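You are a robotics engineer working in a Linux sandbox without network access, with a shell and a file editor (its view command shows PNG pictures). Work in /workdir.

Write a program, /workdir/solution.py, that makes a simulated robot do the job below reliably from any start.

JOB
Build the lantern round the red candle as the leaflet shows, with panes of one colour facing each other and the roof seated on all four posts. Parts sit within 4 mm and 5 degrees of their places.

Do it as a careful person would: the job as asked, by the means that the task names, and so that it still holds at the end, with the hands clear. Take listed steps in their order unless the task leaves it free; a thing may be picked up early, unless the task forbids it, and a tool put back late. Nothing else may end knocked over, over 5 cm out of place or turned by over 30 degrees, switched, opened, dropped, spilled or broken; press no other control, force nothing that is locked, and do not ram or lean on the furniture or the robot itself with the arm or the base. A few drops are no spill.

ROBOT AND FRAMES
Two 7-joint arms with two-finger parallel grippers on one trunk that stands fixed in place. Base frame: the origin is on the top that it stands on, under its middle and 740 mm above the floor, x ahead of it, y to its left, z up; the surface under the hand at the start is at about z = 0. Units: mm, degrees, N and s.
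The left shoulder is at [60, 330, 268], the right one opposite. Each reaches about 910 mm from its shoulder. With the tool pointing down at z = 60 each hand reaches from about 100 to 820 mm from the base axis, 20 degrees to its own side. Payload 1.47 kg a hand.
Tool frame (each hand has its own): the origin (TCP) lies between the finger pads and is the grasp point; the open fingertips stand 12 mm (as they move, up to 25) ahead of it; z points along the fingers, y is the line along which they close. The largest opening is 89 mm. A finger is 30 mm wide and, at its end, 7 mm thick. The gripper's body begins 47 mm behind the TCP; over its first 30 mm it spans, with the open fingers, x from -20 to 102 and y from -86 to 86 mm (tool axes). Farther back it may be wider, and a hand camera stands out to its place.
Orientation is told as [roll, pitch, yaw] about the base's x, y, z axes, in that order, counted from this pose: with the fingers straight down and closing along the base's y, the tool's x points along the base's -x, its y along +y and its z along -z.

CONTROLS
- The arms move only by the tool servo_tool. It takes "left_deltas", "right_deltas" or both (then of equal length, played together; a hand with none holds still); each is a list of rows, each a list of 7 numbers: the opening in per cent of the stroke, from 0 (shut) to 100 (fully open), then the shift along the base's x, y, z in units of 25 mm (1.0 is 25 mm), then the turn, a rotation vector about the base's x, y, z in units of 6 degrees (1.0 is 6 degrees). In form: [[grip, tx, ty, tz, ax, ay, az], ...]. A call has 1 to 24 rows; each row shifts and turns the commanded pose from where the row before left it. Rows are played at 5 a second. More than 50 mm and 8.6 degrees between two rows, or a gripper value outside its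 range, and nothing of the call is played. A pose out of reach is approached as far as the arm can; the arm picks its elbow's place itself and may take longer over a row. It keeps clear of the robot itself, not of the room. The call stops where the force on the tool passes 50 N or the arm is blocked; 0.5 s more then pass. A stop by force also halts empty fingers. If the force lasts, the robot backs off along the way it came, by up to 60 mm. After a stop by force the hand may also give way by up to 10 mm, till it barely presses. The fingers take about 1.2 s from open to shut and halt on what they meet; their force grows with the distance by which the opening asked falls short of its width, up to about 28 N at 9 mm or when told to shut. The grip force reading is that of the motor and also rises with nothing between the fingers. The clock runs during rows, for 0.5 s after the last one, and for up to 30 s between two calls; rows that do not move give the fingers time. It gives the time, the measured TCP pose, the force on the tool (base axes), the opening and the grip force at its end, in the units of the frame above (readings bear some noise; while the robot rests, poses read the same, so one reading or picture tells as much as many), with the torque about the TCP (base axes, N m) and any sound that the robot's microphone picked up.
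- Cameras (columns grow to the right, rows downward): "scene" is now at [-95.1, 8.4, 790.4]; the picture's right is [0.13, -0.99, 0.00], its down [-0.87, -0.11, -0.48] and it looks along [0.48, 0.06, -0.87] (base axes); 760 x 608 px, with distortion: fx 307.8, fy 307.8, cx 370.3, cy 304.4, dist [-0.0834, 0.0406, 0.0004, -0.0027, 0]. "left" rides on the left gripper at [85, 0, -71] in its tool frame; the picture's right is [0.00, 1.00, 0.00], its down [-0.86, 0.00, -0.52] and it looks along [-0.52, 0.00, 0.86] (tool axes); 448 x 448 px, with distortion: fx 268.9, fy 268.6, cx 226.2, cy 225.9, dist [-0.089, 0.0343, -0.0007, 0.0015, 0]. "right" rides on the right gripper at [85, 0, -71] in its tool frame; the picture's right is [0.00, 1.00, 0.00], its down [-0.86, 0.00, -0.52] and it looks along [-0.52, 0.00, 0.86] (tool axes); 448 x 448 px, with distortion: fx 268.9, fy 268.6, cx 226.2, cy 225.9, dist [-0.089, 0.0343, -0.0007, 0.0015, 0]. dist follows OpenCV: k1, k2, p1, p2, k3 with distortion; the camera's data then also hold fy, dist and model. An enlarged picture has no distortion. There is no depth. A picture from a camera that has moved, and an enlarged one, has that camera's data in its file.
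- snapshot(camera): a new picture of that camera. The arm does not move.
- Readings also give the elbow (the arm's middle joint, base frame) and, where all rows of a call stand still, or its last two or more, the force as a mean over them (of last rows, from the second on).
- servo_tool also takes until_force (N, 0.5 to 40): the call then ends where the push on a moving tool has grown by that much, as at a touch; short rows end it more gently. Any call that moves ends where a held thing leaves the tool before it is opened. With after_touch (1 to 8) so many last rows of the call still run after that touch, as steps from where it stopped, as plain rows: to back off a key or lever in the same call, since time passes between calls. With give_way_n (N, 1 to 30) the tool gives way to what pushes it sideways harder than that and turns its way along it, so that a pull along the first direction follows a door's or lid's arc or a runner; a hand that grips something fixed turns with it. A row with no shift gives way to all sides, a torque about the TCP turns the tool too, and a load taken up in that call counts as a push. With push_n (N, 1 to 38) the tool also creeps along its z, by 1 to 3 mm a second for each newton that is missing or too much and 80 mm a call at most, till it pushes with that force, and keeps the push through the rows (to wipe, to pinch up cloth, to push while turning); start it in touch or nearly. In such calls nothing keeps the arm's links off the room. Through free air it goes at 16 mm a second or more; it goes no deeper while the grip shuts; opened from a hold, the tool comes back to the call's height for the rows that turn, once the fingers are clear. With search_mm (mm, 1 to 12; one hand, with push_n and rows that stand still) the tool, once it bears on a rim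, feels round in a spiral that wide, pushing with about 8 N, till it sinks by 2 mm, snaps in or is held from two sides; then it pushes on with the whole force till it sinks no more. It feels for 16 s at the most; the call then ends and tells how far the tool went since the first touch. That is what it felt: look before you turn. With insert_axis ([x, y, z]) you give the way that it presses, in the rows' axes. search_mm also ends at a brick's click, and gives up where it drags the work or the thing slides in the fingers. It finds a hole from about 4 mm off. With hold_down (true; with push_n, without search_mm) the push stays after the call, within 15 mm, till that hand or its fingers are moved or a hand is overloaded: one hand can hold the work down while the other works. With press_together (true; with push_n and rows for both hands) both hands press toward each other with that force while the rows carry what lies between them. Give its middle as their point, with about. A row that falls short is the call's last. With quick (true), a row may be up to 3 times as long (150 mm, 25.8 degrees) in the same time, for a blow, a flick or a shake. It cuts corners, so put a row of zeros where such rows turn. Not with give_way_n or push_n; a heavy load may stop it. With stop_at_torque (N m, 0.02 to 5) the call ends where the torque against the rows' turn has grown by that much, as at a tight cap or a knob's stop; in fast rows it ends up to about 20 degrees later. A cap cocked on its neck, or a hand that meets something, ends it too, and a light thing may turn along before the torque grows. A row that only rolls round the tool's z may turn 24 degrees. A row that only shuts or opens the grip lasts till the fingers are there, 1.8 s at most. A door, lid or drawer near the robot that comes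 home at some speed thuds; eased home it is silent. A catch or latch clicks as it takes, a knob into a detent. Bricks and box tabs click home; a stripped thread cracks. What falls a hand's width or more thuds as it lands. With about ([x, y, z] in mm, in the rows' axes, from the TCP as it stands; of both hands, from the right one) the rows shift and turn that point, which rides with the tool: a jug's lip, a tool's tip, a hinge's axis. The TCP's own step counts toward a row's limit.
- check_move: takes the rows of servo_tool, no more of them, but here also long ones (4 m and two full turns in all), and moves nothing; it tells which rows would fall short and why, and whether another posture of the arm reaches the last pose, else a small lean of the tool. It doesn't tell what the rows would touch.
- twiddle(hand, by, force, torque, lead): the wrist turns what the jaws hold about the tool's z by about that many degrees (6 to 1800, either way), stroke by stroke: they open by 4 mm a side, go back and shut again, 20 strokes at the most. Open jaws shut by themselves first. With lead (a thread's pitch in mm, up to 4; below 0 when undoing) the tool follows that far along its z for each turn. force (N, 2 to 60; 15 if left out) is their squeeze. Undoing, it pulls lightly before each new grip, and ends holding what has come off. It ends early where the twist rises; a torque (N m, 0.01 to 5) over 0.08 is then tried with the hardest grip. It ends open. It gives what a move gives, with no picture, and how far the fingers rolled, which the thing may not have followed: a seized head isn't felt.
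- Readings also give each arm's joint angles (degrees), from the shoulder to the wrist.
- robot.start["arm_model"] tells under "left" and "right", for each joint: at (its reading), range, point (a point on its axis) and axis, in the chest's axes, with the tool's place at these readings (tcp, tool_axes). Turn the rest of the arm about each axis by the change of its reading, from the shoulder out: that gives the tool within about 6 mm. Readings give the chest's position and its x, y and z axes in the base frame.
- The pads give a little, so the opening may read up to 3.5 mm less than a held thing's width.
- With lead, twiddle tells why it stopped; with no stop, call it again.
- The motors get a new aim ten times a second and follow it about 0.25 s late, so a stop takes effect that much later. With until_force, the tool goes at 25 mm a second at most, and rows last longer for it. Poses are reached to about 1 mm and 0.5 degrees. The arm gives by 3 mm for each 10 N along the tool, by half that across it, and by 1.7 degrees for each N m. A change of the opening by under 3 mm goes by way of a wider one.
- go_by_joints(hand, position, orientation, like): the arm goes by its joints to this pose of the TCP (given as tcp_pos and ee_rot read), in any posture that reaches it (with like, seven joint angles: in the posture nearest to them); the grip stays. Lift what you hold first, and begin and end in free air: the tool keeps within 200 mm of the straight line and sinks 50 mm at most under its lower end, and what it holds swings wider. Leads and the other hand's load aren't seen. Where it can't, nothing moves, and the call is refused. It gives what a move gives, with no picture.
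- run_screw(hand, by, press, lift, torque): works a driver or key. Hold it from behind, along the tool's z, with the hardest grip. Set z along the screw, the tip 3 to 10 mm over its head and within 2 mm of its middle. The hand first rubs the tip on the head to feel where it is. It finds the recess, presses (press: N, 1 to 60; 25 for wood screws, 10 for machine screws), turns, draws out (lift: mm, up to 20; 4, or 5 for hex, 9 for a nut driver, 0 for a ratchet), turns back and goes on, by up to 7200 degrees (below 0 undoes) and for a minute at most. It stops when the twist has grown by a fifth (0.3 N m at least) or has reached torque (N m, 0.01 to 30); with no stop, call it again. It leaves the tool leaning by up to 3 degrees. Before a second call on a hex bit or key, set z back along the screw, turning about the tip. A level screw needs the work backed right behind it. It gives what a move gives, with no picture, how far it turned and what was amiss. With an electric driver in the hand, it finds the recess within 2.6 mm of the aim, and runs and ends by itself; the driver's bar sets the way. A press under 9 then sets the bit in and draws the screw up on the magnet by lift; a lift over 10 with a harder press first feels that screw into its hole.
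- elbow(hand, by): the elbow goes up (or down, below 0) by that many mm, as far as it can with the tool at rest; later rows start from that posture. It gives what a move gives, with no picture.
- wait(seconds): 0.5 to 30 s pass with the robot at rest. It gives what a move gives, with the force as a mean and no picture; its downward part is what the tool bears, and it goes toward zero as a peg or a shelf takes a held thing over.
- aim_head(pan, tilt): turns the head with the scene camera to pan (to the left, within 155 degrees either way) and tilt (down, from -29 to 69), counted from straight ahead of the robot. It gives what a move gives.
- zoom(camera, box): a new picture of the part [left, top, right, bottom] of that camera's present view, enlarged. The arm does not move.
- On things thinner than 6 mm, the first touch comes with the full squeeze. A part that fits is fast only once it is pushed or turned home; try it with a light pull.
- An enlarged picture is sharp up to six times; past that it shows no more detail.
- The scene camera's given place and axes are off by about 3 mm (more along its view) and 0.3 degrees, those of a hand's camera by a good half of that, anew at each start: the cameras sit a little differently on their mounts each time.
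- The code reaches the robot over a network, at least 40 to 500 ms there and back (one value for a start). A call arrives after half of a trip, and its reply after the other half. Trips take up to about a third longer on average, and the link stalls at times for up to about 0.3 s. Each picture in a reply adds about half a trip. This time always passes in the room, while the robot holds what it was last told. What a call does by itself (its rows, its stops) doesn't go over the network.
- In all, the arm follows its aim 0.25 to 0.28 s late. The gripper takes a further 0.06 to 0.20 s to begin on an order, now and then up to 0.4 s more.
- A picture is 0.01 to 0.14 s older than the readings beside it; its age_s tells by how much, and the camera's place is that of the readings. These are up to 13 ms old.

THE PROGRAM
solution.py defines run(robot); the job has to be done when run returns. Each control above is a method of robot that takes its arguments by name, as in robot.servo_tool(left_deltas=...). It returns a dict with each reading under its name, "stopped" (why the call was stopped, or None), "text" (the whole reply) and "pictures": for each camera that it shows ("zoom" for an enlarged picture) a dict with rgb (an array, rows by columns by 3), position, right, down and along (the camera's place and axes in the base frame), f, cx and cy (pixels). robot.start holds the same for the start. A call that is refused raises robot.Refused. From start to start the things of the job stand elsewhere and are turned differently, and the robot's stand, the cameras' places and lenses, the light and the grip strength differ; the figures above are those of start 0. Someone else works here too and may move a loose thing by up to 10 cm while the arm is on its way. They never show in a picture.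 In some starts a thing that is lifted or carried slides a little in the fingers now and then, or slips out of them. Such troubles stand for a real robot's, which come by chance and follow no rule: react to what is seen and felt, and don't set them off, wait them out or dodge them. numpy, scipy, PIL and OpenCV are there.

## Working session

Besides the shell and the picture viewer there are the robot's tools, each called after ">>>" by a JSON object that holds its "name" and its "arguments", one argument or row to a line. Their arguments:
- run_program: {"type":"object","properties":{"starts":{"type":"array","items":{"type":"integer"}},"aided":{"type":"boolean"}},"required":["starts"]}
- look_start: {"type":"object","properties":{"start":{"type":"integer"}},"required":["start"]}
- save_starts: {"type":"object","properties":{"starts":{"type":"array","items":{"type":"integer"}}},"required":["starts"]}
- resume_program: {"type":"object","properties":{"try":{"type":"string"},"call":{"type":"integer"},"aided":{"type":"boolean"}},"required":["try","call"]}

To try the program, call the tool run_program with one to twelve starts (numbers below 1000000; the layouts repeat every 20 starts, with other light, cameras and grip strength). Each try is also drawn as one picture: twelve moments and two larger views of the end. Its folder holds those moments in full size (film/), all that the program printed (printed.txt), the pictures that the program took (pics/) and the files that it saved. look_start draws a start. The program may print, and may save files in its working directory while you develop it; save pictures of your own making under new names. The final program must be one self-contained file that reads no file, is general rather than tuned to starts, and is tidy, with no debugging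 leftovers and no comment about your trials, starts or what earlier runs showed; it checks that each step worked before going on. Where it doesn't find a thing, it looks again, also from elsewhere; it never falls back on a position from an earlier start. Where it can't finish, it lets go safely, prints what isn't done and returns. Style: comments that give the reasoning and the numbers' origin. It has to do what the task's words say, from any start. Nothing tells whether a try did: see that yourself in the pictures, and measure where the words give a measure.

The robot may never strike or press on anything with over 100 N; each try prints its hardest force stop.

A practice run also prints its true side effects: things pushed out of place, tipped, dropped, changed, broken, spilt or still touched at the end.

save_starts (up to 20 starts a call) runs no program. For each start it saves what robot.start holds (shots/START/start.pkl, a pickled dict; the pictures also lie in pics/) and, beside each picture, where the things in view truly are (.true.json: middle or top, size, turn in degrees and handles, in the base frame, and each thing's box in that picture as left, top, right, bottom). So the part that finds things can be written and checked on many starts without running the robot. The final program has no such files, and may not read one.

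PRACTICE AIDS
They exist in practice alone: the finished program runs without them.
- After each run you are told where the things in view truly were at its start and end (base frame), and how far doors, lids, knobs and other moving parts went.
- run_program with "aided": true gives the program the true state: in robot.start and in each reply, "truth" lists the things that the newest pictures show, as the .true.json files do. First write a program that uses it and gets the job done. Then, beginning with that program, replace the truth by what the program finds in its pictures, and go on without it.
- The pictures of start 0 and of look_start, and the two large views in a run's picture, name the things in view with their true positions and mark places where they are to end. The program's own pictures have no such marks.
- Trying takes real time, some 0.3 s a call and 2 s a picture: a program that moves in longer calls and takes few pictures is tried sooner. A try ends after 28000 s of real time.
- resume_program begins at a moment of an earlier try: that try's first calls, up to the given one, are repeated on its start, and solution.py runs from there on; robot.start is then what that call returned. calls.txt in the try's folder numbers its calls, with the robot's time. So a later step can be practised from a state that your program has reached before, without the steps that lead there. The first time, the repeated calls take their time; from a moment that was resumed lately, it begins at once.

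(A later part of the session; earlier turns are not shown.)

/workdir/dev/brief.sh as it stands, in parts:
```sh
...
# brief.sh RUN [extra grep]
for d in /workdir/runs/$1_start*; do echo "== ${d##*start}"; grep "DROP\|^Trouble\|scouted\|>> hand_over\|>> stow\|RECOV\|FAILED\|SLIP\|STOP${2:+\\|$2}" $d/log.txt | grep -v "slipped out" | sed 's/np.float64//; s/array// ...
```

```bash
cd /workdir; sed -n 1,380p src/60_build.py
```

```text
# ----------------------------------------------------------------------------------------------
# The job.
# ----------------------------------------------------------------------------------------------

# A way to take a part: the hand's pose in the part's frame, the opening before, the width between
# the pads, and how much less it is liked than the best.
Grip = namedtuple("Grip", "hand opening width cost")


def top_grips(depth, opening, width, turns, leans, rise=0.0, aside=0.0, cost=0):
    """With the TCP `depth` below the top. A leaning hand turns about the middle of its pads."""
    return [Grip(pose([aside, 0, rise * abs(lean) - depth - 14], yaw) @ turn(Y, lean) @ pose(14 * Z),
                 opening, width, cost)
            for yaw in range(0, 360, turns) for lean in {*leans, *(-n for n in leans)}]


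def side_grips(yaws, holds, out, opening, width):
    """At (distance from the top, angle to the part's length). The other hand has most room for
    the top if the angle is square and the camera is toward the other end."""
    return [Grip(pose(-down * Z, yaw) @ turn(Y, -angle) @ pose(out * Z, camera), opening, width,
                 4 * abs(angle - 90) + camera / 2)
            for yaw in yaws for down, angle in holds for camera in (0, 180)]


# Each grip is as deep as the things around it allow; a pane that leans on another leaves no more
# than a strip for the fingertips. A part that lies is taken from the side and handed to the other
# hand; a flat pane by its edges, with the fingertips on the table.
TOP_GRIPS = {CANDLE: top_grips(8, 74, 50, 30, (0, 15, 30, 50)),
             POST: top_grips(16, 38, 18, 90, (0, 15, 30)),
             PANE: top_grips(6, 22, 3, 180, (0, 15, 30))
             + [grip for aside in (0, -20, 20)
                for grip in top_grips(-9, 17, 3, 180, (0, 15), 0.15, aside, 250 + 2 * abs(aside))],
             ROOF: top_grips(-0.5, 52, 28, 30, (0, 12, 22), rise=0.26)}
SIDE_GRIPS = {CANDLE: side_grips(range(0, 360, 15), [(52, 90)], 4, 74, 50),
              POST: side_grips((0, 90, 180, 270), [(down, angle) for down in (80, 100, 120, 140)
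                                                   for angle in (70, 90, 110)], 18, 34, 18),
              PANE: side_grips((90, 270), [(78, 90), (100, 90), (78, 70), (100, 70), (78, 110),
                                           (60, 45), (40, 25), (35, 0)], 8, STROKE, PANE_WIDTH)
              + side_grips((0, 180), [(85, 90), (105, 90)], 38, 18, 3),
              ROOF: []}
PINCHES = top_grips(-14.5, 36, 18, 90, (0, 15), rise=0.26)     # a post's top, above the panes

HOVER = 85.0             # from this far back along the fingers, the hand takes its first close look

# How a part is put in: the height of the rim that it has to pass, an offset at which it is sure to
# land on that rim, and its play to either side.
Entry = namedtuple("Entry", "rim aside play")
ENTRIES = {CANDLE: Entry(FOOT_TOP, 9 * X, (0.9, 0.9)), POST: Entry(FOOT_TOP, 12 * X, (0.7, 0.7)),
           PANE: Entry(POST_TOP, -5 * Y, (1.4, 0.6)), ROOF: Entry(POST_TOP, 7 * X, (1.2, 1.2))}


def squared(shape, hold):
    """A part's pose in the hand once the pads have closed: they centre it between them and lay
    their faces on it, but leave it as it was along them."""
    across = unit(hold[1, :3] * [1, 1, 0])
    T = swing(hold[:3, :3] @ (across.round() if shape in RACKS else across), Y) @ hold
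    if shape is CANDLE:
        T = nearest_alike(T, np.eye(4), shape.period)
    return shifted(T, -Y * T[1, 3])


def is_sideways(hold):
    return bool(tilt_of(hold) > 60)


def meeting(giver, hold):
    """The pose of a hand that offers a part. It leans as much as the other will have to."""
    return pose([310, 40 * giver.sign, 380], -90 * giver.sign) @ turn(Y, -tilt_of(hold) / 2) \
        @ pose(yaw=180 * (hold[0, 2] < 0))


class Search:
    """Where a hole may be, given the touches that missed it. Offsets are along the hole's sides;
    `play` is the room to either side."""

    def __init__(self, play, doubt):
        self.play = np.array(play, float)
        self.grid = np.moveaxis(np.mgrid[-4:4.01:0.1, -4:4.01:0.1], 0, -1)
        # Sightings are good to half a millimetre as a rule, now and then to one or two.
        self.belief = sum(share / s ** 2 * np.exp(-0.5 * (norm(self.grid) / s / doubt) ** 2)
                          for share, s in ((0.7, 0.45), (0.3, 1.2)))

    def goes_in(self, offset, blur):
        return (0.5 + 0.5 * np.tanh((self.play - abs(self.grid - offset)) / blur)).prod(-1)

    def missed(self, offset):
        self.belief *= 1 - 0.9 * self.goes_in(offset, 0.2)

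    def best(self):
        kernel = self.goes_in(np.zeros(2), 0.45)
        chance = cv2.filter2D(self.belief, -1, kernel, borderType=cv2.BORDER_CONSTANT)
        return self.grid.reshape(-1, 2)[chance.argmax()]


class Builder(Bench):
    def __init__(self, robot):
        super().__init__(robot)
        self.surveyed = False
        self.colours = {}                  # key of a placed pane -> its colour
        self.lost = {}                     # a part that has got away -> near where it did
        self.fumbled = []                  # poses of the hand at which a grip failed
        self.tries = 0                     # to pass on the part with its present grip
        self.vain_searches = 0

    # -- what comes next

    def next_part(self):
        return next((key[0] for key in PLACES if key not in self.placed), None)

    def next_colour(self):
        return "amber" if list(self.colours.values()).count("amber") < 2 else "frosted"

    def targets(self, shape):
        """The places that the next part may go to, as (key, pose), in all the turns that fit."""
        keys = [key for key in PLACES if key[0] is shape and key not in self.placed]
        if shape is PANE:
            keys = [(PANE, (side + 2) % 4) for (_, side), colour in self.colours.items()
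                    if colour == self.next_colour()] or keys
        period = {CANDLE: 30, POST: 360}.get(shape, shape.period)
        return [(key, self.place(key) @ pose(yaw=yaw))
                for key in keys for yaw in range(0, 360, period)]

    def note_placed(self, key):
        self.lost.pop(key[0], None)
        self.where.pop(key[0], None)
        if key[0] is PANE:
            self.colours[key] = self.next_colour()
        self.placed[key] = PLACES[key]

    # -- taking

    def plan(self, shape, source):
        """How to take a part: such that it can go straight into the lantern; else such that it can
        be handed over; else anyhow, to put it down somewhere handier."""
        obstacles, targets = self.obstacles(but=source), self.targets(shape)
        sources = [source]
        if shape in RACKS and tilt_of(source) > 10:        # either end of these may be the top
            sources.append(flipped(shape, source))

        def to_lantern(arm, grip):
            return [T @ grip.hand for _, T in targets if arm.calibrated and tilt_of(grip.hand) < 35]

        def to_partner(arm, grip):
            return [meeting(arm, inv(grip.hand))] * (arm.partner.calibrated and is_sideways(grip.hand))

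        def to_table(arm, _):
            return [pose([300, 150 * arm.sign, 350], yaw) for yaw in (0, 120, 240)]

        for grips, onward in ((TOP_GRIPS[shape], to_lantern), (SIDE_GRIPS[shape], to_partner),
                              (TOP_GRIPS[shape] + SIDE_GRIPS[shape], to_table)):
            ways = []
            for arm, T, grip in itertools.product(self.arms, sources, grips):
                hand, hover = T @ grip.hand, T @ grip.hand @ pose(HOVER * Z)
                picks = self.stops_at(arm, hand, grip.opening, obstacles)
                if not picks or np.inf in (self.crowding(hover, grip.opening, obstacles),
                                           self.crowding(hand, grip.width, obstacles)):
                    continue
                cost = grip.cost + 25 * (arm not in self.busy) \
                    + sum(600 for other in self.fumbled if norm(unstep(inv(other) @ hand)) < 7)
                height = CLEAR + norm(apply(inv(grip.hand), -LENGTH[shape] * Z))
                drops = [drop for goal in onward(arm, grip)
                         for drop in self.stops_at(arm, goal, grip.opening, obstacles)]
                ways += [Way(cost + a + b + 0.15 * abs(drop.yaw - pick.yaw), arm,
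                             [(Stop(hover, pick.yaw), self.cruise(arm)), (pick, 0), (drop, height)],
                             (T, grip))
                         for (a, pick), (b, drop) in itertools.product(picks, drops)]
            way, _ = self.choose(ways)
            if way:
                return way
        raise OutOfReach(shape)

    def grasp(self, arm, shape, source, grip, stop, height, sight):
        """Grips the part at `source`, coming along the fingers. `sight` looks at it from where the
        hand is, and betters a guess of its pose."""
        def hand_at(back):
            return nearest_alike(part, source, shape.period) @ grip.hand @ pose(back * Z)

        part = source
        stops = arm.route((Stop(hand_at(HOVER), stop.yaw), height))
        if stops is None:
            raise Trouble(f"the {arm.side} arm finds no way to the {NAMES[shape]}")
        self.fumbled.append(hand_at(0))    # till it has worked
        arm.opening = grip.opening
        self.go(arm, stops)
        part = sight(arm, part)
        arm.move(hand_at(48), stride=4, until_force=5)
        part = sight(arm, part)
        if grip.opening - grip.width < 10:
            # A flat pane leaves the open fingers 2 mm a side; one that lands on it stops 3 mm high.
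            for aside in (0, 1.8, -1.8, 0):
                beside = pose(aside * Y)
                arm.move(hand_at(14) @ beside, stride=SLOW)
                arm.shift_to(at(hand_at(9) @ beside), stride=2)
                if not arm.feel_to(at(hand_at(0) @ beside), stride=1.5) or arm.lowest() < 1.3:
                    break
        elif arm.feel_to(at(hand_at(7)), force=4, stride=4):
            raise Trouble(f"the fingers met something on the way to the {NAMES[shape]}")
        else:
            arm.feel_to(at(hand_at(0)), stride=2)
        arm.grip(0)
        if not max(grip.width - 3.5, 1.2) < arm.width < grip.width + 1.5:
            width = arm.width
            arm.grip(grip.opening)
            raise Trouble(f"the fingers closed to {width} mm, not on the {NAMES[shape]}")
        self.fumbled, self.tries = [], 0
        arm.shape, arm.held_width, arm.free_width = shape, arm.width, grip.opening
        arm.hold = squared(shape, inv(arm.pose) @ part)

    def take(self, shape, source, sight):
        way = self.plan(shape, source)
        self.grasp(way.arm, shape, *way.note, *way.legs[0], sight)
        self.where.pop(shape, None)
        if RACKS.get(shape) in self.where:
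            self.stock[shape] = [slot for slot in self.stock[shape]
                                 if not same_place(self.in_rack(shape, slot), source)]
        self.lift(way.arm)

    def lift(self, arm):
        """Lifts the held part clear of its block. One that fell back into it may be wedged, and
        bring the block along; then it is put back and rocked loose."""
        shape, start = arm.shape, arm.here().pose
        for angle in (4, 8, 12):
            arm.shift_to(at(start) + 32 * Z, stride=5)
            # A post or a pane weighs under 0.8 N; one end of a block adds over 1.5 N.
            if shape not in RACKS or arm.weigh() < 1.6:
                return
            arm.move(start, start @ turn(Y, angle), start @ turn(Y, -angle), start, stride=3)
        self.let_go(arm)
        self.lost[shape] = at(start)
        raise Trouble(f"the {NAMES[shape]} is stuck")

    def sight_loose(self, arm, shape, guess, blockers):
        """A close look at a part in any pose. A post's grooves are read if its top shows."""
        if shape is POST and guess[:3, 2] @ arm.pose[:3, 2] > 0.8:
            seen = self.sight_post(arm, guess, 2, blockers)
        else:
            found = fit(shape, guess, [arm.look(around(shape, guess, 10))],
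                        (1.5, 1.5, 1.5, 0.7, 0.7, 0.7), blockers)
            seen = found.pose if found.support > 0.4 else None
        if seen is None:
            raise Moved(shape)
        return seen

    def fetch_loose(self, shape):
        """Takes a part that isn't in a block, unless it has dropped right into its place."""
        def sight(arm, T):
            return self.sight_loose(arm, shape, T, opaque(self.things(but=source)))

        source = self.locate(shape)
        if shape not in RACKS and stands(shape, source):
            return self.take(shape, source, lambda arm, _: self.refresh(arm, shape, 5))
        if shape is POST and tilt_of(source) < 20:
            source = self.where[POST] = sight(self.watch(source, source[2, 3] + 100, 45), source)
        for key, T in self.targets(shape):
            off = unstep(inv(T) @ (source if shape is POST else nearest_alike(source, T, shape.period)))
            if max(norm(off[:3]), norm(off[3:])) < 3:
                return self.note_placed(key)
        return self.take(shape, source, sight)

    def drag(self, shape):
        """Draws a part that lies too close to other things toward bare table, under the shut
        fingertips."""
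        source = self.where[shape]
        body, obstacles = shape.placed(source)[0], self.obstacles(but=source)
        nearest = KDTree(obstacles[:, :2])

        def merit(shift):
            dots = np.vstack([body.dots() + shift * share for share in (0.3, 0.6, 1)])
            room = np.minimum(nearest.query(dots[:, :2])[0], self.far - dots[:, 0]).clip(None, 45)
            # Down a pane that leans, the fingertips would only slide.
            return room.mean() - 2 * abs(shift @ source[:3, 1]) * (shape is PANE)

        shift = max((apply(pose(yaw=yaw), 70 * X) for yaw in range(0, 360, 15)), key=merit)
        tips = at(body.frame) + Z * (body.half.min() + 3) + 3 * unit(shift)
        hands = [pose(tips, yaw) @ turn(Y, lean) @ pose(tip_length(0) * Z)
                 for yaw in range(0, 360, 15) for lean in (0, -20, 20) if is_sideways(source)]
        way, stops = self.choose([
            Way(cost, arm, [(Stop(shifted(hand, 20 * Z), stop.yaw), self.cruise(arm)),
                            (Stop(shifted(hand, shift), stop.yaw), 0)], None)
            for arm in self.arms for hand in hands
            if self.crowding(shifted(hand, shift), 0, obstacles) < np.inf
            for cost, stop in self.stops_at(arm, hand, 0, obstacles)])
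        self.lost[shape] = at(body.frame)
        if way is None:
            raise OutOfReach(shape)
        arm = way.arm
        arm.opening = 0
        self.go(arm, stops[:-1])
        if not arm.feel_to(at(arm.pose) - 32 * Z, force=2, stride=1.7):
            raise Moved(shape)
        end = Stop(shifted(arm.here().pose, shift), arm.yaw)
        arm.play(rows_between(arm.here(), end, 0, 3), push_n=6)
        arm.draw_back(55)

    def fetch_post(self):
        """Takes a post from its block. False if there is none."""
        self.locate(POST_RACK)
        for slot in sorted(range(4), key=lambda slot: slot not in self.stock[POST]):
            arm = self.watch(self.in_rack(POST, slot), 260, 45)
            self.refresh(arm, POST_RACK, 5)
            source = self.sight_post(arm, self.in_rack(POST, slot), 2)
            if source is not None:
                break
        else:
            return False

        def sight(arm, _):
            seen = self.sight_post(arm, source, 2.5)
            if seen is None or abs(wrap(yaw_of(seen) - yaw_of(source))) > 20:
                raise Moved(POST_RACK)
            return upright(seen)

        self.take(POST, upright(source), sight)
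        return True

    def fetch_pane(self):
        """Takes a pane of the colour that is due from its block. False if there is none."""
        rack = self.locate(PANE_RACK)
        arm = self.watch(rack, 200, 15, yaws=yaw_of(rack) + np.array([-90, 90]))
        self.refresh(arm, PANE_RACK, 5)
        colours = self.read_panes(arm)
        self.stock[PANE] = list(colours)
        slot = next((slot for slot in colours if colours[slot] == self.next_colour()), None)
        if slot is not None:
            self.take(PANE, self.in_rack(PANE, slot),
                      lambda arm, _: self.refresh(arm, PANE_RACK) @ SLOTS[PANE][slot])
        return slot is not None

    def fetch(self, shape):
        """Takes the next part, from wherever it is."""
        if shape in self.lost:
            self.where.pop(shape, None)
            self.stale.discard(shape)
            # Once the amber panes are in, any other is frosted.
            amber = shape is PANE and self.next_colour() == "amber"
            found = self.find_stray(shape, self.lost.pop(shape), "amber" if amber else None)
            if found is None:
                self.vain_searches += 1
                raise Trouble(f"the {NAMES[shape]} is nowhere to be seen")
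            self.where[shape] = found
        if shape in self.where or shape not in RACKS:
            with suppress(OutOfReach):
                return self.fetch_loose(shape)
        # Where a stray part can't be taken, taking the others first may make room.
        for _ in range(2 * (shape in RACKS)):
            if self.fetch_post() if shape is POST else self.fetch_pane():
                return None
            # A block that was pushed along its length still shows most edges where they were.
            self.stale.add(RACKS[shape])
        if shape in self.where:
            return self.drag(shape)
        self.lost[shape] = at(self.where[RACKS[shape]])
        raise Trouble(f"no fitting {NAMES[shape]} is to be made out in its block")

    # -- passing on

    def carry(self, arm, targets):
        """Carries the held part over one of the targets (cost, pose, note) that the arm can reach.
        Gives its note, or None."""
        obstacles = self.obstacles()
        way, stops = self.choose([
            Way(extra + cost + 0.15 * abs(stop.yaw - arm.yaw), arm, [(stop, self.cruise(arm))], note)
            for extra, T, note in targets
            for cost, stop in self.stops_at(arm, T @ inv(arm.hold), arm.free_width, obstacles)])
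        if way is None:
            return None
        self.go(arm, stops[:-1] if stops[-1].pose[2, 3] < self.cruise(arm) else stops)
        return way.note

    def hand_over(self, giver):
        """The other hand takes a part that is held from the side by its top. False if it can't."""
        taker, shape = giver.partner, giver.shape
        if not self.carry(giver, [(0, meeting(giver, giver.hold) @ giver.hold, True)]):
            return False
        self.check_hold(giver)
        part = giver.part()
        obstacles = np.vstack([box.moved(giver.pose).dots() for box in hand_boxes(giver.width)])
        way, _ = self.choose([
            Way(grip.cost + cost + 0.15 * abs(stop.yaw - taker.yaw), taker, [(stop, 460)], grip)
            for grip in TOP_GRIPS[shape] if tilt_of(grip.hand) < 1
```

```bash
cd /workdir; sed -n 381,760p src/60_build.py
```

```text
            for cost, stop in self.stops_at(taker, part @ grip.hand, grip.opening, obstacles)],
            together=True)
        if way is None:
            return False
        self.grasp(taker, shape, part, way.note, *way.legs[0],
                   lambda arm, T: self.sight_loose(arm, shape, T, []))
        self.let_go(giver)
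        self.park(giver)
        return True

    def stow(self, arm):
        """Puts the held part on a free spot of the table. One that can't stand there is lowered,
        as flat as the hand allows, till it touches, and then lies."""
        shape = arm.shape
        lies = shape is PANE or is_sideways(arm.hold)
        attitudes = [(0, np.eye(4))]
        if lies:
            leaning = [turn(axis, lean) @ arm.hold for axis in (X, Y) for lean in range(-45, 46, 15)]
            attitudes = [(5 * abs(90 - tilt_of(T)), shifted(T, -at(T))) for T in leaning
                         if abs(90 - tilt_of(T)) < 55]
        rests = [(a + b, pose(at(spot), yaw) @ T) for a, spot in self.free_spots(shape)
                 for b, T in sorted(attitudes, key=lambda r: r[0])[:3] for yaw in range(0, 360, 30)]
        rests = [(cost, shifted(T, Z * (8 * lies - shape.corners(T)[:, 2].min()))) for cost, T in rests]
        rest = self.carry(arm, [(cost, T, T) for cost, T in rests])
        if rest is None:
            raise Trouble(f"the {arm.side} arm finds no place for the {NAMES[shape]}")
        arm.move(shifted(rest, 35 * Z) @ inv(arm.hold))
        self.check_hold(arm)
        self.align(arm, shifted(rest, 22 * Z))
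        self.lower(arm)
        if lies:
            self.lost[shape] = at(rest)
        else:
            self.where[shape] = standing(shape, arm.part())
        self.let_go(arm)

    def lower(self, arm):
        """Straight down, till the held part rests on something."""
        arm.feel_to(at(arm.pose) - Z * (arm.lowest() + 15), force=2.5, stride=1.7)

    def let_go(self, arm):
        arm.grip(arm.free_width)
        arm.draw_back(55)

    # -- putting in

    def feel_rim(self, arm, place):
        """Touches the rim beside its place with the held part, and stops just over the place. The
        camera looks along the part and can't tell well how far it has slid; the touch can."""
        rim, aside, _ = ENTRIES[arm.shape]
        over = at_height(nearest_alike(place, arm.part(), arm.shape.period), rim + LENGTH[arm.shape])
        arm.move(shifted(over, place[:3, :3] @ aside + 28 * Z) @ inv(arm.hold))
        if not arm.feel_to(at(arm.pose) - 40 * Z, force=2.5, stride=1.7):
            raise Trouble(f"the {NAMES[arm.shape]} met nothing where it should have")
        arm.hold = inv(arm.pose) @ shifted(arm.part(), Z * (rim - arm.lowest()))
        across = (at(place) - arm.tip()) * [1, 1, 0]
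        arm.move(shifted(arm.pose, 7 * Z), shifted(arm.pose, across + 7 * Z), stride=SLOW)

    def check_hold(self, arm, felt=False):
        """Measures how the part sits in the fingers now. Gives the pictures."""
        shape, part = arm.shape, arm.part()
        end = -LENGTH[shape]
        spots = {POST: [([-22, -18, 12], [22, 18, -35]), ([-25, -25, end + 35], [25, 25, end - 15])],
                 PANE: [([-52, -9, 6], [52, 9, -25]), ([-50, -9, end + 30], [-32, 9, end - 12])]}
        facing = nearest_alike(part, arm.pose, 90)
        views = [arm.look(apply(facing, Box.between(*spot).corners()))
                 for spot in spots.get(shape, []) if felt] or [arm.look(around(shape, part, 10))]
        # A part can slide and swing between the pads, but hardly across them. Its height may be
        # known by touch, unless it is wide and touched with one corner.
        axes = abs(arm.hold[:3, :3].T)
        spread = np.r_[axes @ [1.5, 0.8, 1.0], axes @ [0.5, 1.5, {ROOF: 3, CANDLE: 0}.get(shape, 0.3)]]
        if felt and shape in (CANDLE, POST):
            spread[2] = 0.1
        best = Fit(part, 0.5, 0, None)     # the right pose gets 0.65 or more, wrong ones under 0.5
        for angle, along in itertools.product(sorted(range(-24, 25, 4), key=abs), (0, -4, 4)):
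            found = fit(shape, arm.pose @ step([along, 0, 0, 0, angle, 0]) @ arm.hold, views, spread)
            if found.support > best.support + 0.05:
                best = found
            if best.support > 0.65:
                break
        arm.hold = inv(arm.pose) @ best.pose
        return views

    def align(self, arm, goal):
        """Turns the hand till the part is turned as `goal`, and there."""
        for _ in range(4):
            if norm(unstep(inv(arm.part()) @ goal)[3:]) < 0.4:
                break
            arm.move(goal @ inv(arm.hold), stride=SLOW)

    def enter(self, arm, tip, hole, doubt, forces=(2.5, 8), depth=4.0):
        """Gets the point `tip` of the held part `depth` mm into the hole at the pose `hole`. The
        arm scatters as much as the fit has play. A firmer push gets a near miss over the edge;
        else the part is lifted and tried again, where the misses so far point to."""
        search = Search(ENTRIES[arm.shape].play, doubt)

        def hand_for(offset, z):
            return at(arm.pose) + apply(hole, [*offset, z]) - apply(arm.part(), tip)

        for _ in range(round(5 * doubt)):
            offset = search.best()
            arm.shift_to(hand_for(offset, 2.5), stride=3)
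            for force in forces:
                arm.feel_to(hand_for(offset, -depth - 0.3 * force), force=force, stride=1)
                reached = apply(inv(hole) @ arm.part(), tip)
                if reached[2] < 1 - depth:
                    return True
                if reached[2] > 2:
                    return False
            search.missed(reached[:2])
            arm.shift_to(arm.aim + Z * 3, stride=3)
        return False

    def thread(self, arm, key, doubt):
        """Starts the candle, a post or the roof into its place. Gives that place, or None."""
        shape, goal = arm.shape, self.place(key)
        if shape is ROOF:
            middle = np.mean([at(self.placed[POST, corner]) for corner in range(4)], 0)
            goal = goal @ pose(middle * [1, 1, 0])
        goal = nearest_alike(goal, arm.part(), shape.period)
        hole = at_height(goal, ENTRIES[shape].rim)
        self.align(arm, shifted(hole, Z * (LENGTH[shape] + 7)))
        return goal if self.enter(arm, -LENGTH[shape] * Z, hole, doubt) else None

    def thread_pane(self, arm, key, doubt):
        """Gets both lower corners of the held pane into their grooves. It is held aslant, so that
        one corner enters first; that post then gives way, which makes room for the other. Gives
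        the pose at which to let go: lower down, a pane that is held a millimetre off would lever
        its posts apart."""
        ends = [apply(self.measure_post(arm, key[1]), GROOVE_FLOOR * X),
                apply(self.measure_post(arm, key[1] + 1), GROOVE_FLOOR * Y)]
        if (ends[1] - ends[0]) @ arm.part()[:3, 0] < 0:
            ends.reverse()
        along = ends[1] - ends[0]
        yaw = np.degrees(np.arctan2(along[1], along[0]))
        holes = [pose([*end[:2], POST_TOP], yaw) @ pose(x * X) for end, x in zip(ends, (1.6, -1.8))]
        tips = [np.array([x * PANE_WIDTH / 2, 0, -PANE_HEIGHT]) for x in (-1, 1)]
        self.align(arm, holes[0] @ pose(7 * Z) @ turn(Y, -5) @ pose(-tips[0]))
        # A firm push on one corner would twist the pane in the fingers.
        if not all(self.enter(arm, tip, hole, doubt, forces=(1.8,)) for tip, hole in zip(tips, holes)):
            return None
        goal = pose((ends[0] + ends[1]) / 2, yaw)
        self.align(arm, at_height(goal, POST_TOP - 12 + PANE_HEIGHT))
        return at_height(goal, FOOT_TOP + 23 + PANE_HEIGHT)

    def set_down(self, arm, goal):
        """Lowers a part that has entered its place to the goal. False if it sticks."""
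        def hand_for(z):
            return at(arm.pose) + apply(goal, Z * (z - LENGTH[arm.shape])) - arm.tip()

        for force in (4, 7, 10):
            if arm.pose[2, 3] > hand_for(12)[2]:
                arm.feel_to(hand_for(8), force=force + 1, stride=4)
            arm.feel_to(hand_for(-2 - 0.3 * force), force=force, stride=1)
            high = arm.pose[2, 3] - hand_for(0)[2]
            if high < 2:
                return True
            arm.shift_to(hand_for(high + 2), stride=2)
        return False

    def pat(self, arm, place):
        """Presses a pane home with the shut fingertips. True if they meet it where they should."""
        arm.grip(0)
        for force in (2.5, 8):
            tip = apply(arm.pose, -tip_length(0) * Z)
            goal = at(arm.pose) + [*(at(place) - tip)[:2], place[2, 3] - arm.lowest()]
            if force < 5:
                arm.shift_to(goal + 28 * Z, stride=SLOW)
            arm.feel_to(goal - 5 * Z, force=force, stride=1.5)
            high = arm.lowest() - place[2, 3]
            if high < 2:
                break
        arm.shift_to(arm.aim + 20 * Z, stride=SLOW)
        arm.opening = 60
        arm.shift_to(arm.aim + 55 * Z)
        return abs(high) < 2.5

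    def is_seated(self, arm, key):
        """Checks a part that has been let go in its place."""
        shape, place = key[0], self.place(key)
        if shape is PANE:
            seated = self.pat(arm, place)
            for corner in (key[1], key[1] + 1):
                self.measure_post(arm, corner)
            return seated
        blockers = self.built(but=key) + FOOT.placed(self.foot, -0.5)
        found = fit(shape, place, [arm.look(around(shape, place, 8))],
                    (1, 1, 1, 0.5, 0.5, shape is not CANDLE), blockers)
        if shape is POST:
            seen = self.sight_post(arm, found.pose, 1)
            if seen is not None and abs(yaw_of(inv(place) @ seen)) > 20:
                return False
        return found.support > 0.5 and norm(at(found.pose) - at(place)) < 3.5

    def leans(self, key):
        """An upright post is seen within 1.3 mm of its place; the roof's sockets allow 1.5."""
        return key in self.placed and apart(self.placed[key], PLACES[key]) > 1.7

    def straighten(self, key):
        """A pane that is a tight fit can lever a post outward. Taken by its top, above the panes,
        and set upright, the post gives way at its lower end instead."""
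        top = upright(self.foot @ self.placed[key])
        obstacles = self.obstacles(but=top)
        way, stops = self.choose([
            Way(cost + 25 * (arm not in self.busy) + 0.15 * abs(stop.yaw - arm.yaw), arm,
                [(Stop(shifted(stop.pose, 50 * Z), stop.yaw), self.cruise(arm)), (stop, 0)], grip)
            for arm in self.arms if arm.calibrated for grip in PINCHES
            for cost, stop in self.stops_at(arm, top @ grip.hand, grip.opening, obstacles)])
        if way is None:
            return
        arm, grip = way.arm, way.note
        arm.opening = grip.opening
        self.go(arm, stops[:-1])
        self.refresh(arm, FOOT)
        top = upright(self.measure_post(arm, key[1]))
        if self.leans(key) and not arm.feel_to(at(top @ grip.hand), stride=3):
            arm.grip(0)
            arm.feel_to(at(self.place(key) @ grip.hand), force=8, stride=0.6)
            arm.grip(grip.opening)
            arm.draw_back(50)
            self.measure_post(arm, key[1])

    def install(self, arm, key):
        """Puts the part that the hand holds over its place into the lantern."""
        shape = arm.shape
        self.refresh(arm, FOOT, views=self.check_hold(arm))
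        for doubt in (1, 1.3, 1.8, 2.4):
            self.feel_rim(arm, self.place(key))
            self.refresh(arm, FOOT, 2, self.check_hold(arm, felt=True))
            goal = (self.thread_pane if shape is PANE else self.thread)(arm, key, doubt)
            if goal is not None and self.set_down(arm, goal):
                break
            arm.shift_to(at(arm.pose) + Z * (ENTRIES[shape].rim + 20 - arm.lowest()), stride=SLOW)
        else:
            raise Trouble(f"the {NAMES[shape]} doesn't go into its place")
        self.let_go(arm)
        self.lost[shape] = at(self.place(key))
        if not self.is_seated(arm, key):
            raise Trouble(f"the {NAMES[shape]} doesn't sit as it should")
        self.note_placed(key)

    def pass_on(self, arm):
        """Takes the held part a step on: into the lantern if this hand can, else toward a hand
        or a grip that can."""
        self.locate(FOOT)
        # A third try with the same grip would fare no better than the first two.
        self.tries += 1
        if self.tries <= 2 and is_sideways(arm.hold) and self.hand_over(arm):
            return None
        direct = self.tries <= 2 and arm.calibrated and tilt_of(arm.hold) < 40 and arm.held_width < 60
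        key = self.carry(arm, [(0, T, key) for key, T in self.targets(arm.shape) if direct])
        return self.install(arm, key) if key else self.stow(arm)

    # -- the whole job

    def survey(self):
        self.locate(FOOT)
        kit = (POST_RACK, PANE_RACK, CANDLE, ROOF)
        for shape in kit:
            if shape not in self.where:
                self.recognise(shape, self.overview, self.scene)
        for shape in kit:
            if shape not in self.lost:
                self.locate(shape)
        for arm in self.arms[::-1]:
            if not arm.calibrated:
                self.calibrate(arm)
        if not any(arm.calibrated for arm in self.arms):
            raise Trouble("no hand can get a good look at the foot")
        self.surveyed = True

    def inspect(self):
        """Measures the four posts, for the roof has to meet them all."""
        arm = self.watch(self.locate(FOOT), 270, 10, yaws=yaw_of(self.foot) + np.arange(0, 360, 90))
        self.refresh(arm, FOOT)
        for corner in range(4):
            self.measure_post(arm, corner)

    def holder(self):
        return next((arm for arm in self.arms if arm.shape), None)

    def advance(self):
        """Does the next step."""
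        if not self.surveyed:
            self.survey()
        elif self.holder():
            self.pass_on(self.holder())
        else:
            if self.next_part() is ROOF and ROOF not in self.lost:
                self.inspect()
            for key in PLACES:
                if key[0] is POST and self.leans(key):
                    self.straighten(key)
            self.fetch(self.next_part())

    def back_off(self):
        """Out of whatever the hands are in: back along the fingers, and up. Beside a shoulder or
        the mast there may be no way up; there is more room toward the middle of the table."""
        for arm in sorted(self.busy, key=lambda arm: bool(arm.shape)):
            if not arm.shape and tilt_of(arm.pose) > 5:
                arm.draw_back(50)
            for _ in range(4):
                if arm.pose[2, 3] < self.cruise(arm):
                    top = Stop(at_height(arm.here().pose, self.cruise(arm)), arm.yaw)
                    arm.play(rows_between(arm.here(), top, arm.opening, 10))
                if arm.pose[2, 3] > 335 or arm.reaches([Stop(at_height(arm.pose, 340), arm.yaw)]):
                    break
                inward = unit((330 * X - at(arm.pose)) * [1, 1, 0])
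                arm.feel_to(at(arm.pose) + 40 * inward, stride=4)

    def attempt(self, action, *arguments):
        """Runs a step; what goes wrong in it is noted for the next. True if nothing did."""
        try:
            action(*arguments)
            return True
        except (Trouble, Slipped, self.robot.Refused) as trouble:
            print(f"Trouble: {trouble}.")
            if isinstance(trouble, Slipped):
                self.lost[trouble.shape] = trouble.place
            elif isinstance(trouble, OutOfReach):
                self.vain_searches += 1
            elif isinstance(trouble, Missing):
                self.vain_searches += 1
                if trouble.shape in LENGTH:
                    self.lost[trouble.shape] = at(self.where.get(trouble.shape, self.foot))
            elif isinstance(trouble, Moved):
                shape = trouble.shape
                if shape in LENGTH and shape in self.where and \
                        (shape in RACKS or not stands(shape, self.where[shape])):
                    self.lost[shape] = at(self.where.pop(shape))
                else:
                    self.stale.add(shape)
            return False

    def build(self):
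        # A part takes two steps, or some six if it has to be picked up again and handed over.
        steps = most = 0
        while self.next_part() and steps < 16 and self.vain_searches < 3:
            if not self.attempt(self.advance):
                self.attempt(self.back_off)
            steps = 0 if len(self.placed) > most else steps + 1
            most = max(most, len(self.placed))

    def finish(self):
        """Leaves the hands empty and out of the way, and tells what isn't done."""
        if self.holder() and not self.attempt(self.stow, self.holder()) and self.holder():
            self.attempt(self.lower, self.holder())
            self.attempt(self.let_go, self.holder())
        self.attempt(self.back_off)
        for arm in list(self.busy):
            self.attempt(self.park, arm)
        missing = [NAMES[key[0]] for key in PLACES if key not in self.placed]
        print("Not in place: " + ", ".join(missing) + "." if missing else "The lantern is built.")


def run(robot):
    builder = Builder(robot)
    try:
        builder.build()
    finally:
        builder.finish()
```

```bash
cd /workdir; for d in runs/*_start19 runs/*_start39; do echo $d; grep -m3 "plan " $d/log.txt | head -1 | cut -c1-220; done; sed -n 1,200p dev/hooks.py
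```

```text
runs/017_start19
runs/018_start19
[ 76    54]   plan right cost 101 [(array([-68.,  84.,  62.]), -84, 'tilt 15'), (array([228.,  41.,  78.]), -192, 'tilt 15')]
runs/021_start19
[ 70    58]   plan left cost 227 [(array([-90., 124., 134.]), -63, 'tilt 30'), (array([-71.,  86.,  60.]), -63, 'tilt 30'), (array([219.,  37.,  76.]), 48, 'tilt 30')]
runs/034_start19
runs/028_start39
[112   101]   plan left cost 223 [(array([-60., 103., 144.]), -88, 'tilt 15'), (array([-59.,  81.,  62.]), -88, 'tilt 15'), (array([222.,  43.,  78.]), -12, 'tilt 15')]
runs/030_start39
runs/031_start39
[ 13   699]   plan right cost 69 [(array([ 252., -247.,  207.]), -180, 'tilt 0'), (array([ 252., -247.,  122.]), -180, 'tilt 0'), (array([271.,  56., 138.]), -72, 'tilt 0')]
runs/032_start39
[ 48   751]   plan right cost 69 [(array([ 252., -247.,  207.]), -180, 'tilt 0'), (array([ 252., -247.,  122.]), -180, 'tilt 0'), (array([271.,  57., 138.]), -72, 'tilt 0')]


# ======== dev hooks ========
import traceback as _tb, sys as _sys, pickle as _pk
np.set_printoptions(precision=2, suppress=True, linewidth=200)
_ELB = []; _STATES = {}
_G = {'t': 0, 'n': 0, 'truth': None}
def _log(*a): print('[%3d %5.0f]' % (_G['n'], _G['t']), *a)
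class _Spy:
    def __init__(s, r): s.r = r; s.start = r.start; s.Refused = r.Refused
    def __getattr__(s, name):
        f = getattr(s.r, name)
        def g(**k):
            r = f(**k); _G['n'] += 1; _G['t'] = r.get('t', _G['t']); _G['truth'] = r.get('truth')
            for p in r.get('pictures', {}).values(): _G['p'] = _G.get('p', 0) + 1; p['index'] = _G['p']
            if name == 'check_move' and 'fall short' in r['text']: _log('  chk', r['text'][:170].replace('hand would fall short', '').replace('(1 is at the shoulder)', ''))
            if r.get('stopped') and 'as much as was asked' not in r['stopped']: _log('STOP', r['stopped'][:120])
            if name == 'servo_tool': _G['text'] = r['text']
            if name in ('servo_tool', 'elbow'): _ELB.append((_G['n'], name, 'left' if 'left_deltas' in k or k.get('hand') == 'left' else 'right', {q: r[q] for q in r if q.endswith(('_elbow', 'angles', 'tcp_pos', 'ee_rot'))}))
            if name == 'elbow': _log('ELBOW', k['hand'])
            for l in r.get('text', '').split('\n'):
                if 'sound' in l or 'heard' in l or 'thud' in l: _log('SOUND', l)
            return r
        return g
_fit0 = fit
_FITS = []
_vi = View.__init__
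def _view_init(s, picture, mount=np.eye(4), blockers=(), white=None):
    _vi(s, picture, mount, blockers, white); s.rec = (picture.get('index'), mount, [tuple(b) for b in blockers], s.white)
View.__init__ = _view_init
_NM = {**NAMES}
def fit(shape, guess, views, spread, blockers=()):
    r = _fit0(shape, guess, views, spread, blockers)
    who = _sys._getframe(1).f_code.co_name
    _FITS.append((_G['n'], who, _NM.get(shape), guess, [v.rec for v in views], spread, [tuple(b) for b in blockers], tuple(r)))
    _log('  fit', who, _NM.get(shape, '?'), 's%.2f n%d' % (r.support, r.count), 'd', unstep(inv(guess) @ r.pose), 'at', at(r.pose).round(1), '%.1f' % yaw_of(r.pose))
    try:
        ims = []
        for v in views:
            im = np.ascontiguousarray(v.rgb.clip(0, 255).astype(np.uint8)[:, :, ::-1]); e = Edges(shape, r.pose, v, blockers, np.zeros(6))
            if e.count:
                off, _, cl = e.nearest(1.2)
                for p, o, c, s in zip(e.pixel, off, cl, e.scale):
                    cv2.circle(im, tuple(int(round(x)) for x in p), 1, (0, 255, 0) if abs(o) < .7 + .12 * s and c > .25 else (255, 0, 255), -1)
            ims.append(cv2.resize(im, (448 * im.shape[1] // im.shape[0], 448)))
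        _G['k'] = _G.get('k', 0) + 1
        cv2.imwrite('fit_%03d_%03d_%s_%s.jpg' % (_G['n'], _G['k'], who, _NM.get(shape, 'x').replace(' ', '')), np.hstack(ims), [cv2.IMWRITE_JPEG_QUALITY, 80])
    except Exception: _tb.print_exc()
    return r
_cal0 = calibrate
def calibrate(s, f):
    r = _cal0(s, f); _log('CAL', len(s), unstep(r[0]), at(r[1]), '%.2f misfit %.1f' % (yaw_of(r[1]), r[2])); return r
_miss0 = Search.missed
def _missed(s, o): _log('  miss', o, 'z %.2f' % _sys._getframe(1).f_locals['reached'][2], 'aim', _sys._getframe(1).f_locals['offset']); _miss0(s, o)
Search.missed = _missed
def _wrap(cls, name, after=None):
    if not hasattr(cls, name): return
    f = getattr(cls, name)
    def g(s, *a, **k):
        if after is None: _log('>>', name, *[x for x in a if isinstance(x, (str, int))])
        r = f(s, *a, **k)
        if after: after(s, r, *a, **k)
        return r
    setattr(cls, name, g)
for _n in ('fetch_loose','fetch_post','fetch_pane','install','inspect','back_off','stow','hand_over','find_stray','park','scout','drag','straighten'): _wrap(Builder, _n)
_wrap(Builder, 'enter', lambda s, r, arm, tip, hole, *a, **k: _log('  enter', r, apply(inv(hole) @ arm.part(), tip), 'F', arm.force))
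_wrap(Builder, 'check_hold', lambda s, r, arm, *a, **k: _log('  hold', unstep(arm.hold @ pose(yaw=-90 * round(yaw_of(arm.hold) / 90))), 'w', arm.width))
_wrap(Builder, 'plan', lambda s, r, *a, **k: _log('  plan', r.arm.side, 'cost %.0f' % r.cost, [(at(l[0].pose).round(), round(l[0].yaw), 'tilt %.0f' % tilt_of(l[0].pose)) for l in r.legs]))
_wrap(Builder, 'wick_sign', lambda s, r, *a, **k: _log('  wick', r))
_wrap(Builder, 'scout', lambda s, r, sh, *a, **k: _log('  scouted %.2f' % r.support, None if r.pose is None else (middle_of(sh, r.pose), tilt_of(r.pose))))
_wrap(Builder, 'is_seated', lambda s, r, *a, **k: _log('  seated', r))
_wrap(Arm, 'weigh', lambda s, r: _log('  weigh %.2f' % r, _NM.get(s.shape)))
_pl = Arm.play
def _play(s, rows, *a, **k):
    p0 = at(s.pose); r = _pl(s, rows, *a, **k)
    if 'push_n' in k: _log('  dragged', p0, at(s.pose) - p0, 'F', s.force, 'tilt %.0f' % tilt_of(s.pose), r)
    return r
Arm.play = _play
_ft = Arm.feel_to
def _feel(s, position, *a, **k):
    r = _ft(s, position, *a, **k)
    if _sys._getframe(1).f_code.co_name in ('pat', 'lower', 'grasp'): _log('  feel', _sys._getframe(1).f_code.co_name, r, 'lowest %.2f' % s.lowest(), 'off', at(s.pose) - position, 'F', s.force)
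    return r
Arm.feel_to = _feel
_wrap(Builder, 'read_panes', lambda s, r, *a, **k: _log('  panes', r))
_wrap(Builder, 'set_down', lambda s, r, arm, goal, **k: _log('  set_down', r, apply(inv(goal), arm.tip()) + Z * LENGTH[arm.shape], 'F', arm.force))
_wrap(Builder, 'feel_rim', lambda s, r, arm, *a, **k: _log('  felt', at(arm.hold)))
_mv = Arm.move
def _move(s, *g, **k):
    try: return _mv(s, *g, **k)
    except Slipped: _log('  SLIP at', at(s.pose), 'w', s.width); raise
    except Trouble:
        last = g[-1].pose if isinstance(g[-1], Stop) else g[-1]
        _log('  SHORT', at(s.pose), at(last), repr(_G['text'][-300:])); raise
Arm.move = _move
_lg = Builder.let_go
def _letgo(s, arm, *a, **k):
    if arm.shape: _log('  let go', _NM[arm.shape], 'top at', at(arm.part()), 'on foot', at(inv(s.foot) @ arm.part()), 'tilt %.1f' % tilt_of(arm.part()), 'F', arm.force)
    return _lg(s, arm, *a, **k)
Builder.let_go = _letgo
_SH = {v: k for k, v in _NM.items()}
def _enc(x):
    if isinstance(x, Shape): return ('SHAPE', _NM[x])
    if isinstance(x, dict): return {_enc(k): _enc(v) for k, v in x.items()}
    if isinstance(x, (list, tuple, set)): return type(x)(_enc(v) for v in x)
    return x
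def _dec(x):
    if isinstance(x, tuple) and len(x) == 2 and isinstance(x[0], str) and x[0] == 'SHAPE': return _SH[x[1]]
    if isinstance(x, dict): return {_dec(k): _dec(v) for k, v in x.items()}
    if isinstance(x, (list, tuple, set)): return type(x)(_dec(v) for v in x)
    return x
_BK = ('where', 'stale', 'far', 'stock', 'placed', 'surveyed', 'colours', 'lost')
_AK = ('opening', 'yaw', 'aim', 'shape', 'hold', 'held_width', 'free_width', 'white', 'camera', 'mount', 'calibrated')
_adv = Builder.advance
def _advance(s):
    import copy
    _STATES[_G['n']] = copy.deepcopy(({k: _enc(getattr(s, k)) for k in _BK}, [{k: _enc(getattr(a, k)) for k in _AK} for a in s.arms], [a in s.busy for a in s.arms]))
    _log('@state'); return _adv(s)
Builder.advance = _advance
def _restore(s, state):
    b, arms, busy = state
    for k, v in b.items(): setattr(s, k, _dec(v))
    for a, d in zip(s.arms, arms):
        for k, v in d.items(): setattr(a, k, _dec(v))
    s.busy = {a for a, f in zip(s.arms, busy) if f}
_run0 = run
def run(robot):
    import io, contextlib
    buf = io.StringIO()
    try:
        with contextlib.redirect_stdout(buf):
            try: _run0(_Spy(robot))
            except Exception: print(_tb.format_exc()[-900:])
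            _log('END')
    finally:
        _pk.dump(_FITS, open('fits.pkl', 'wb')); _pk.dump(_ELB, open('elb.pkl', 'wb')); _pk.dump(_STATES, open('states.pkl', 'wb'))
        open('log.txt', 'w').write(buf.getvalue())
        L = buf.getvalue().split('\n')
        print('\n'.join([l[:150] for l in L if (not l.startswith('[') or any(w in l for w in ('SOUND', 'END')))][-8:]))grep: runs/034_start19/log.txt: No such file or directory
```

```bash
cd /workdir; grep -v "fit \|chk \|ELBOW" runs/036_start57/log.txt | sed 's/np.float64//g; s/array//g' | cut -c1-200 | tail -120
```

```text
[612   939]   plan left cost 147 [(([212., -84.,  95.]), 70, 'tilt 1'), (([210., -85.,  10.]), 70, 'tilt 1'), (([310.,  40., 380.]), 270, 'tilt 45')]
[622   963]   feel grasp True lowest 0.62 off [-1.5  -0.85  2.08] F [ 0.9  0.4 -0.5]
[625   970]   weigh 0.75 pane
[625   970] @state
[625   970] >> hand_over
[629   981]   hold [ 81.12  -0.15 -11.82   0.31  89.86   0.31] w 85.7
[641   999]   feel grasp False lowest 417.94 off [1.34 0.77 0.01] F [ 0.4 -0.2  0. ]
[642  1001]   feel grasp False lowest 412.94 off [-0.4   0.07  0.01] F [-0.1  0.5 -0.3]
[643  1003]   let go pane top at [309.09 -24.68 428.36] on foot [ -64.46 -278.28  428.36] tilt 44.5 F [ 0.8  0.9 -0.3]
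[645  1007] >> park
[649  1012] @state
[657  1012] >> stow
[661  1022]   hold [-1.04  1.41  3.99  0.04  2.76 -0.11] w 2.7
[663  1029]   feel lower True lowest -0.06 off [-0.5   0.4  14.94] F [-0.1  0.5 -0.1]
[663  1029]   let go pane top at [209.7  -59.4  113.53] on foot [-136.42 -201.43  113.53] tilt 46.3 F [-0.1  0.5 -0.1]
[665  1034] @state
[665  1034] >> find_stray amber
[665  1034] >> scout 210 amber
[696  1075]   scouted 0.94 (([202.82, -59.94,  43.08]), (89.79755442313403))
[696  1075] >> scout 160 amber
[725  1123]   scouted 0.00 None
[725  1123] >> scout 210 amber
[725  1123] >> park
[746  1171]   scouted 0.79 (([203.36, -59.65,  43.04]), (89.97743026768164))
[746  1171] >> scout 160 amber
[746  1171] >> park
[786  1240]   scouted 0.97 (([202.68, -59.9 ,  43.02]), (89.96947608405442))
[786  1240] >> fetch_loose
[787  1240]   plan right cost 104 [(([228., -60., 166.]), -180, 'tilt 0'), (([228., -60.,  81.]), -180, 'tilt 0'), (([310., -40., 380.]), -270, 'tilt 45')]
[798  1269]   feel grasp False lowest 63.81 off [ 0.1   1.19 -0.09] F [-0.3 -0.2  0.1]
[799  1271]   feel grasp False lowest 56.91 off [0.78 0.1  0.01] F [-0.1  0.3  0.6]
[802  1278]   weigh 0.82 pane
[802  1278] @state
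[802  1278] >> hand_over
[806  1285]   hold [ 84.51   2.1  -38.68  -0.34  88.3    0.17] w 2.9
[815  1299]   feel grasp False lowest 386.36 off [-0.2   0.6   1.15] F [-0.1  0.3  0.4]
[816  1301]   feel grasp False lowest 380.16 off [-0.18  0.59  0.05] F [-0.4 -0.3 -0.7]
[817  1303]   let go pane top at [308.52  47.44 412.1 ] on foot [   1.26 -248.58  412.1 ] tilt 43.7 F [-0.8 -0.1 -1.2]
[819  1306] >> park
[824  1313] @state
[826  1319] >> install
[827  1319]   hold [-3.12 -0.75  5.05 -0.02 -1.29 -0.09] w 3.2
[831  1329]   felt [-3.19 -0.75  8.23]
[833  1329]   hold [-3.34 -0.73  8.05 -0.02 -1.02 -0.01] w 3.2
Trouble: a post isn't standing in its socket.
[835  1329] >> back_off
[837  1332] @state
[839  1334] >> install
[840  1334]   hold [-3.93 -0.99  7.77 -0.4  -0.57 -0.07] w 3.2
[844  1343]   felt [-3.9  -1.02  4.59]
[846  1343]   hold [-3.55 -0.89  4.88 -0.4  -1.17 -0.2 ] w 3.2
Trouble: a post isn't standing in its socket.
[848  1343] >> back_off
[850  1346] @state
[850  1346] >> stow
[854  1354]   hold [-1.17 -1.01  5.8  -0.03 -1.28 -0.22] w 3.2
[856  1362]   feel lower True lowest -0.27 off [ 0.5  -0.9  14.37] F [-1.2  0.4 -0.9]
[856  1362]   let go pane top at [213.23 -60.17  85.68] on foot [-135.63 -204.22   85.68] tilt 45.6 F [-1.2  0.4 -0.9]
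[858  1366] SOUND heard: thud
[858  1366] @state
[858  1366] >> find_stray amber
[858  1366] >> scout 210 amber
[870  1382]   scouted 0.85 (([212.83, -78.72,   3.72]), (90.50391114957695))
[870  1382] >> scout 160 amber
[870  1382] >> park
[903  1434]   scouted 0.82 (([211.59, -78.42,   2.25]), (90.43997436856343))
[903  1434] >> fetch_loose
[903  1434] >> fetch_pane
[911  1453]   panes {1: 'frosted', 2: 'frosted'}
[911  1453] >> fetch_pane
[911  1453] >> park
[925  1472]   panes {1: 'frosted', 2: 'frosted'}
[925  1472] >> drag
[925  1472] >> park
[936  1510]   dragged [212.4 -82.2  27.2] [-19.8 -66.6   0.3] F [1.2 3.2 5.9] tilt 0 None
[937  1512] @state
[937  1512] >> find_stray amber
[937  1512] >> scout 210 amber
[937  1512] >> park
[977  1567]   scouted 0.80 (([ 197.16, -134.21,    2.51]), (89.5530713078855))
[977  1567] >> scout 160 amber
[989  1594]   scouted 0.95 (([ 197.36, -134.62,    2.65]), (89.70502027486701))
[989  1594] >> fetch_loose
[989  1594] >> fetch_pane
[989  1594] >> park
[1002  1617]   panes {1: 'frosted', 2: 'frosted'}
[1002  1617] >> fetch_pane
[1002  1617] >> park
[1016  1636]   panes {1: 'frosted', 2: 'frosted'}
[1016  1636] >> drag
[1016  1636] >> park
[1028  1673]   dragged [ 197.9 -129.9   27.4] [ 0.8 67.  -0.3] F [ 0.9 -2.6  5.9] tilt 0 None
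[1029  1675] @state
[1029  1675] >> find_stray amber
[1029  1675] >> scout 210 amber
[1029  1675] >> park
[1060  1718]   scouted 0.72 (([197.42, -84.36,   1.84]), (89.40481648158693))
[1060  1718] >> scout 160 amber
[1077  1748]   scouted 0.74 (([197.31, -83.68,   2.23]), (90.90203018235653))
[1077  1748] >> fetch_loose
[1077  1748] >> park
[1084  1765]   plan left cost 145 [(([ 195., -100.,   95.]), 87, 'tilt 1'), (([ 196., -102.,   11.]), 87, 'tilt 1'), (([310.,  40., 380.]), 270, 'tilt 45')]
[1094  1790]   feel grasp True lowest 0.42 off [-0.21 -0.16  1.93] F [0.2 0.1 1.1]
[1097  1797]   weigh 0.77 pane
[1097  1797] @state
[1097  1797] >> hand_over
[1101  1807]   hold [ 80.13  -0.42 -11.87   0.02  89.84  -0.08] w 85.3
[1112  1824]   feel grasp False lowest 421.39 off [ 0.03 -0.03  1.33] F [-0.3 -0.1  0.4]
[1113  1826]   feel grasp False lowest 415.74 off [-0.61 -0.45  0.61] F [ 0.1 -0.2 -0.2]
[1114  1828]   let go pane top at [311.71 -25.   429.9 ] on foot [ -63.75 -280.18  429.9 ] tilt 44.5 F [-0.3  0.1 -1.1]
[1116  1832] >> park
[1120  1837] >> stow
[1124  1845]   hold [ 0.45  1.06  4.59  0.08  1.33 -0.02] w 2.7
[1129  1855]   feel lower True lowest -0.34 off [ 0.3   0.6  14.37] F [ 0.6 -0.8  0.7]
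[1129  1855]   let go pane top at [180.52 -89.48  85.49] on foot [-175.63 -186.09   85.49] tilt 45.3 F [ 0.6 -0.8  0.7]
[1131  1859] SOUND heard: thud
[1131  1859] >> back_off
[1134  1864] >> park
Not in place: pane, pane, pane, roof.
[1143  1878] END
```

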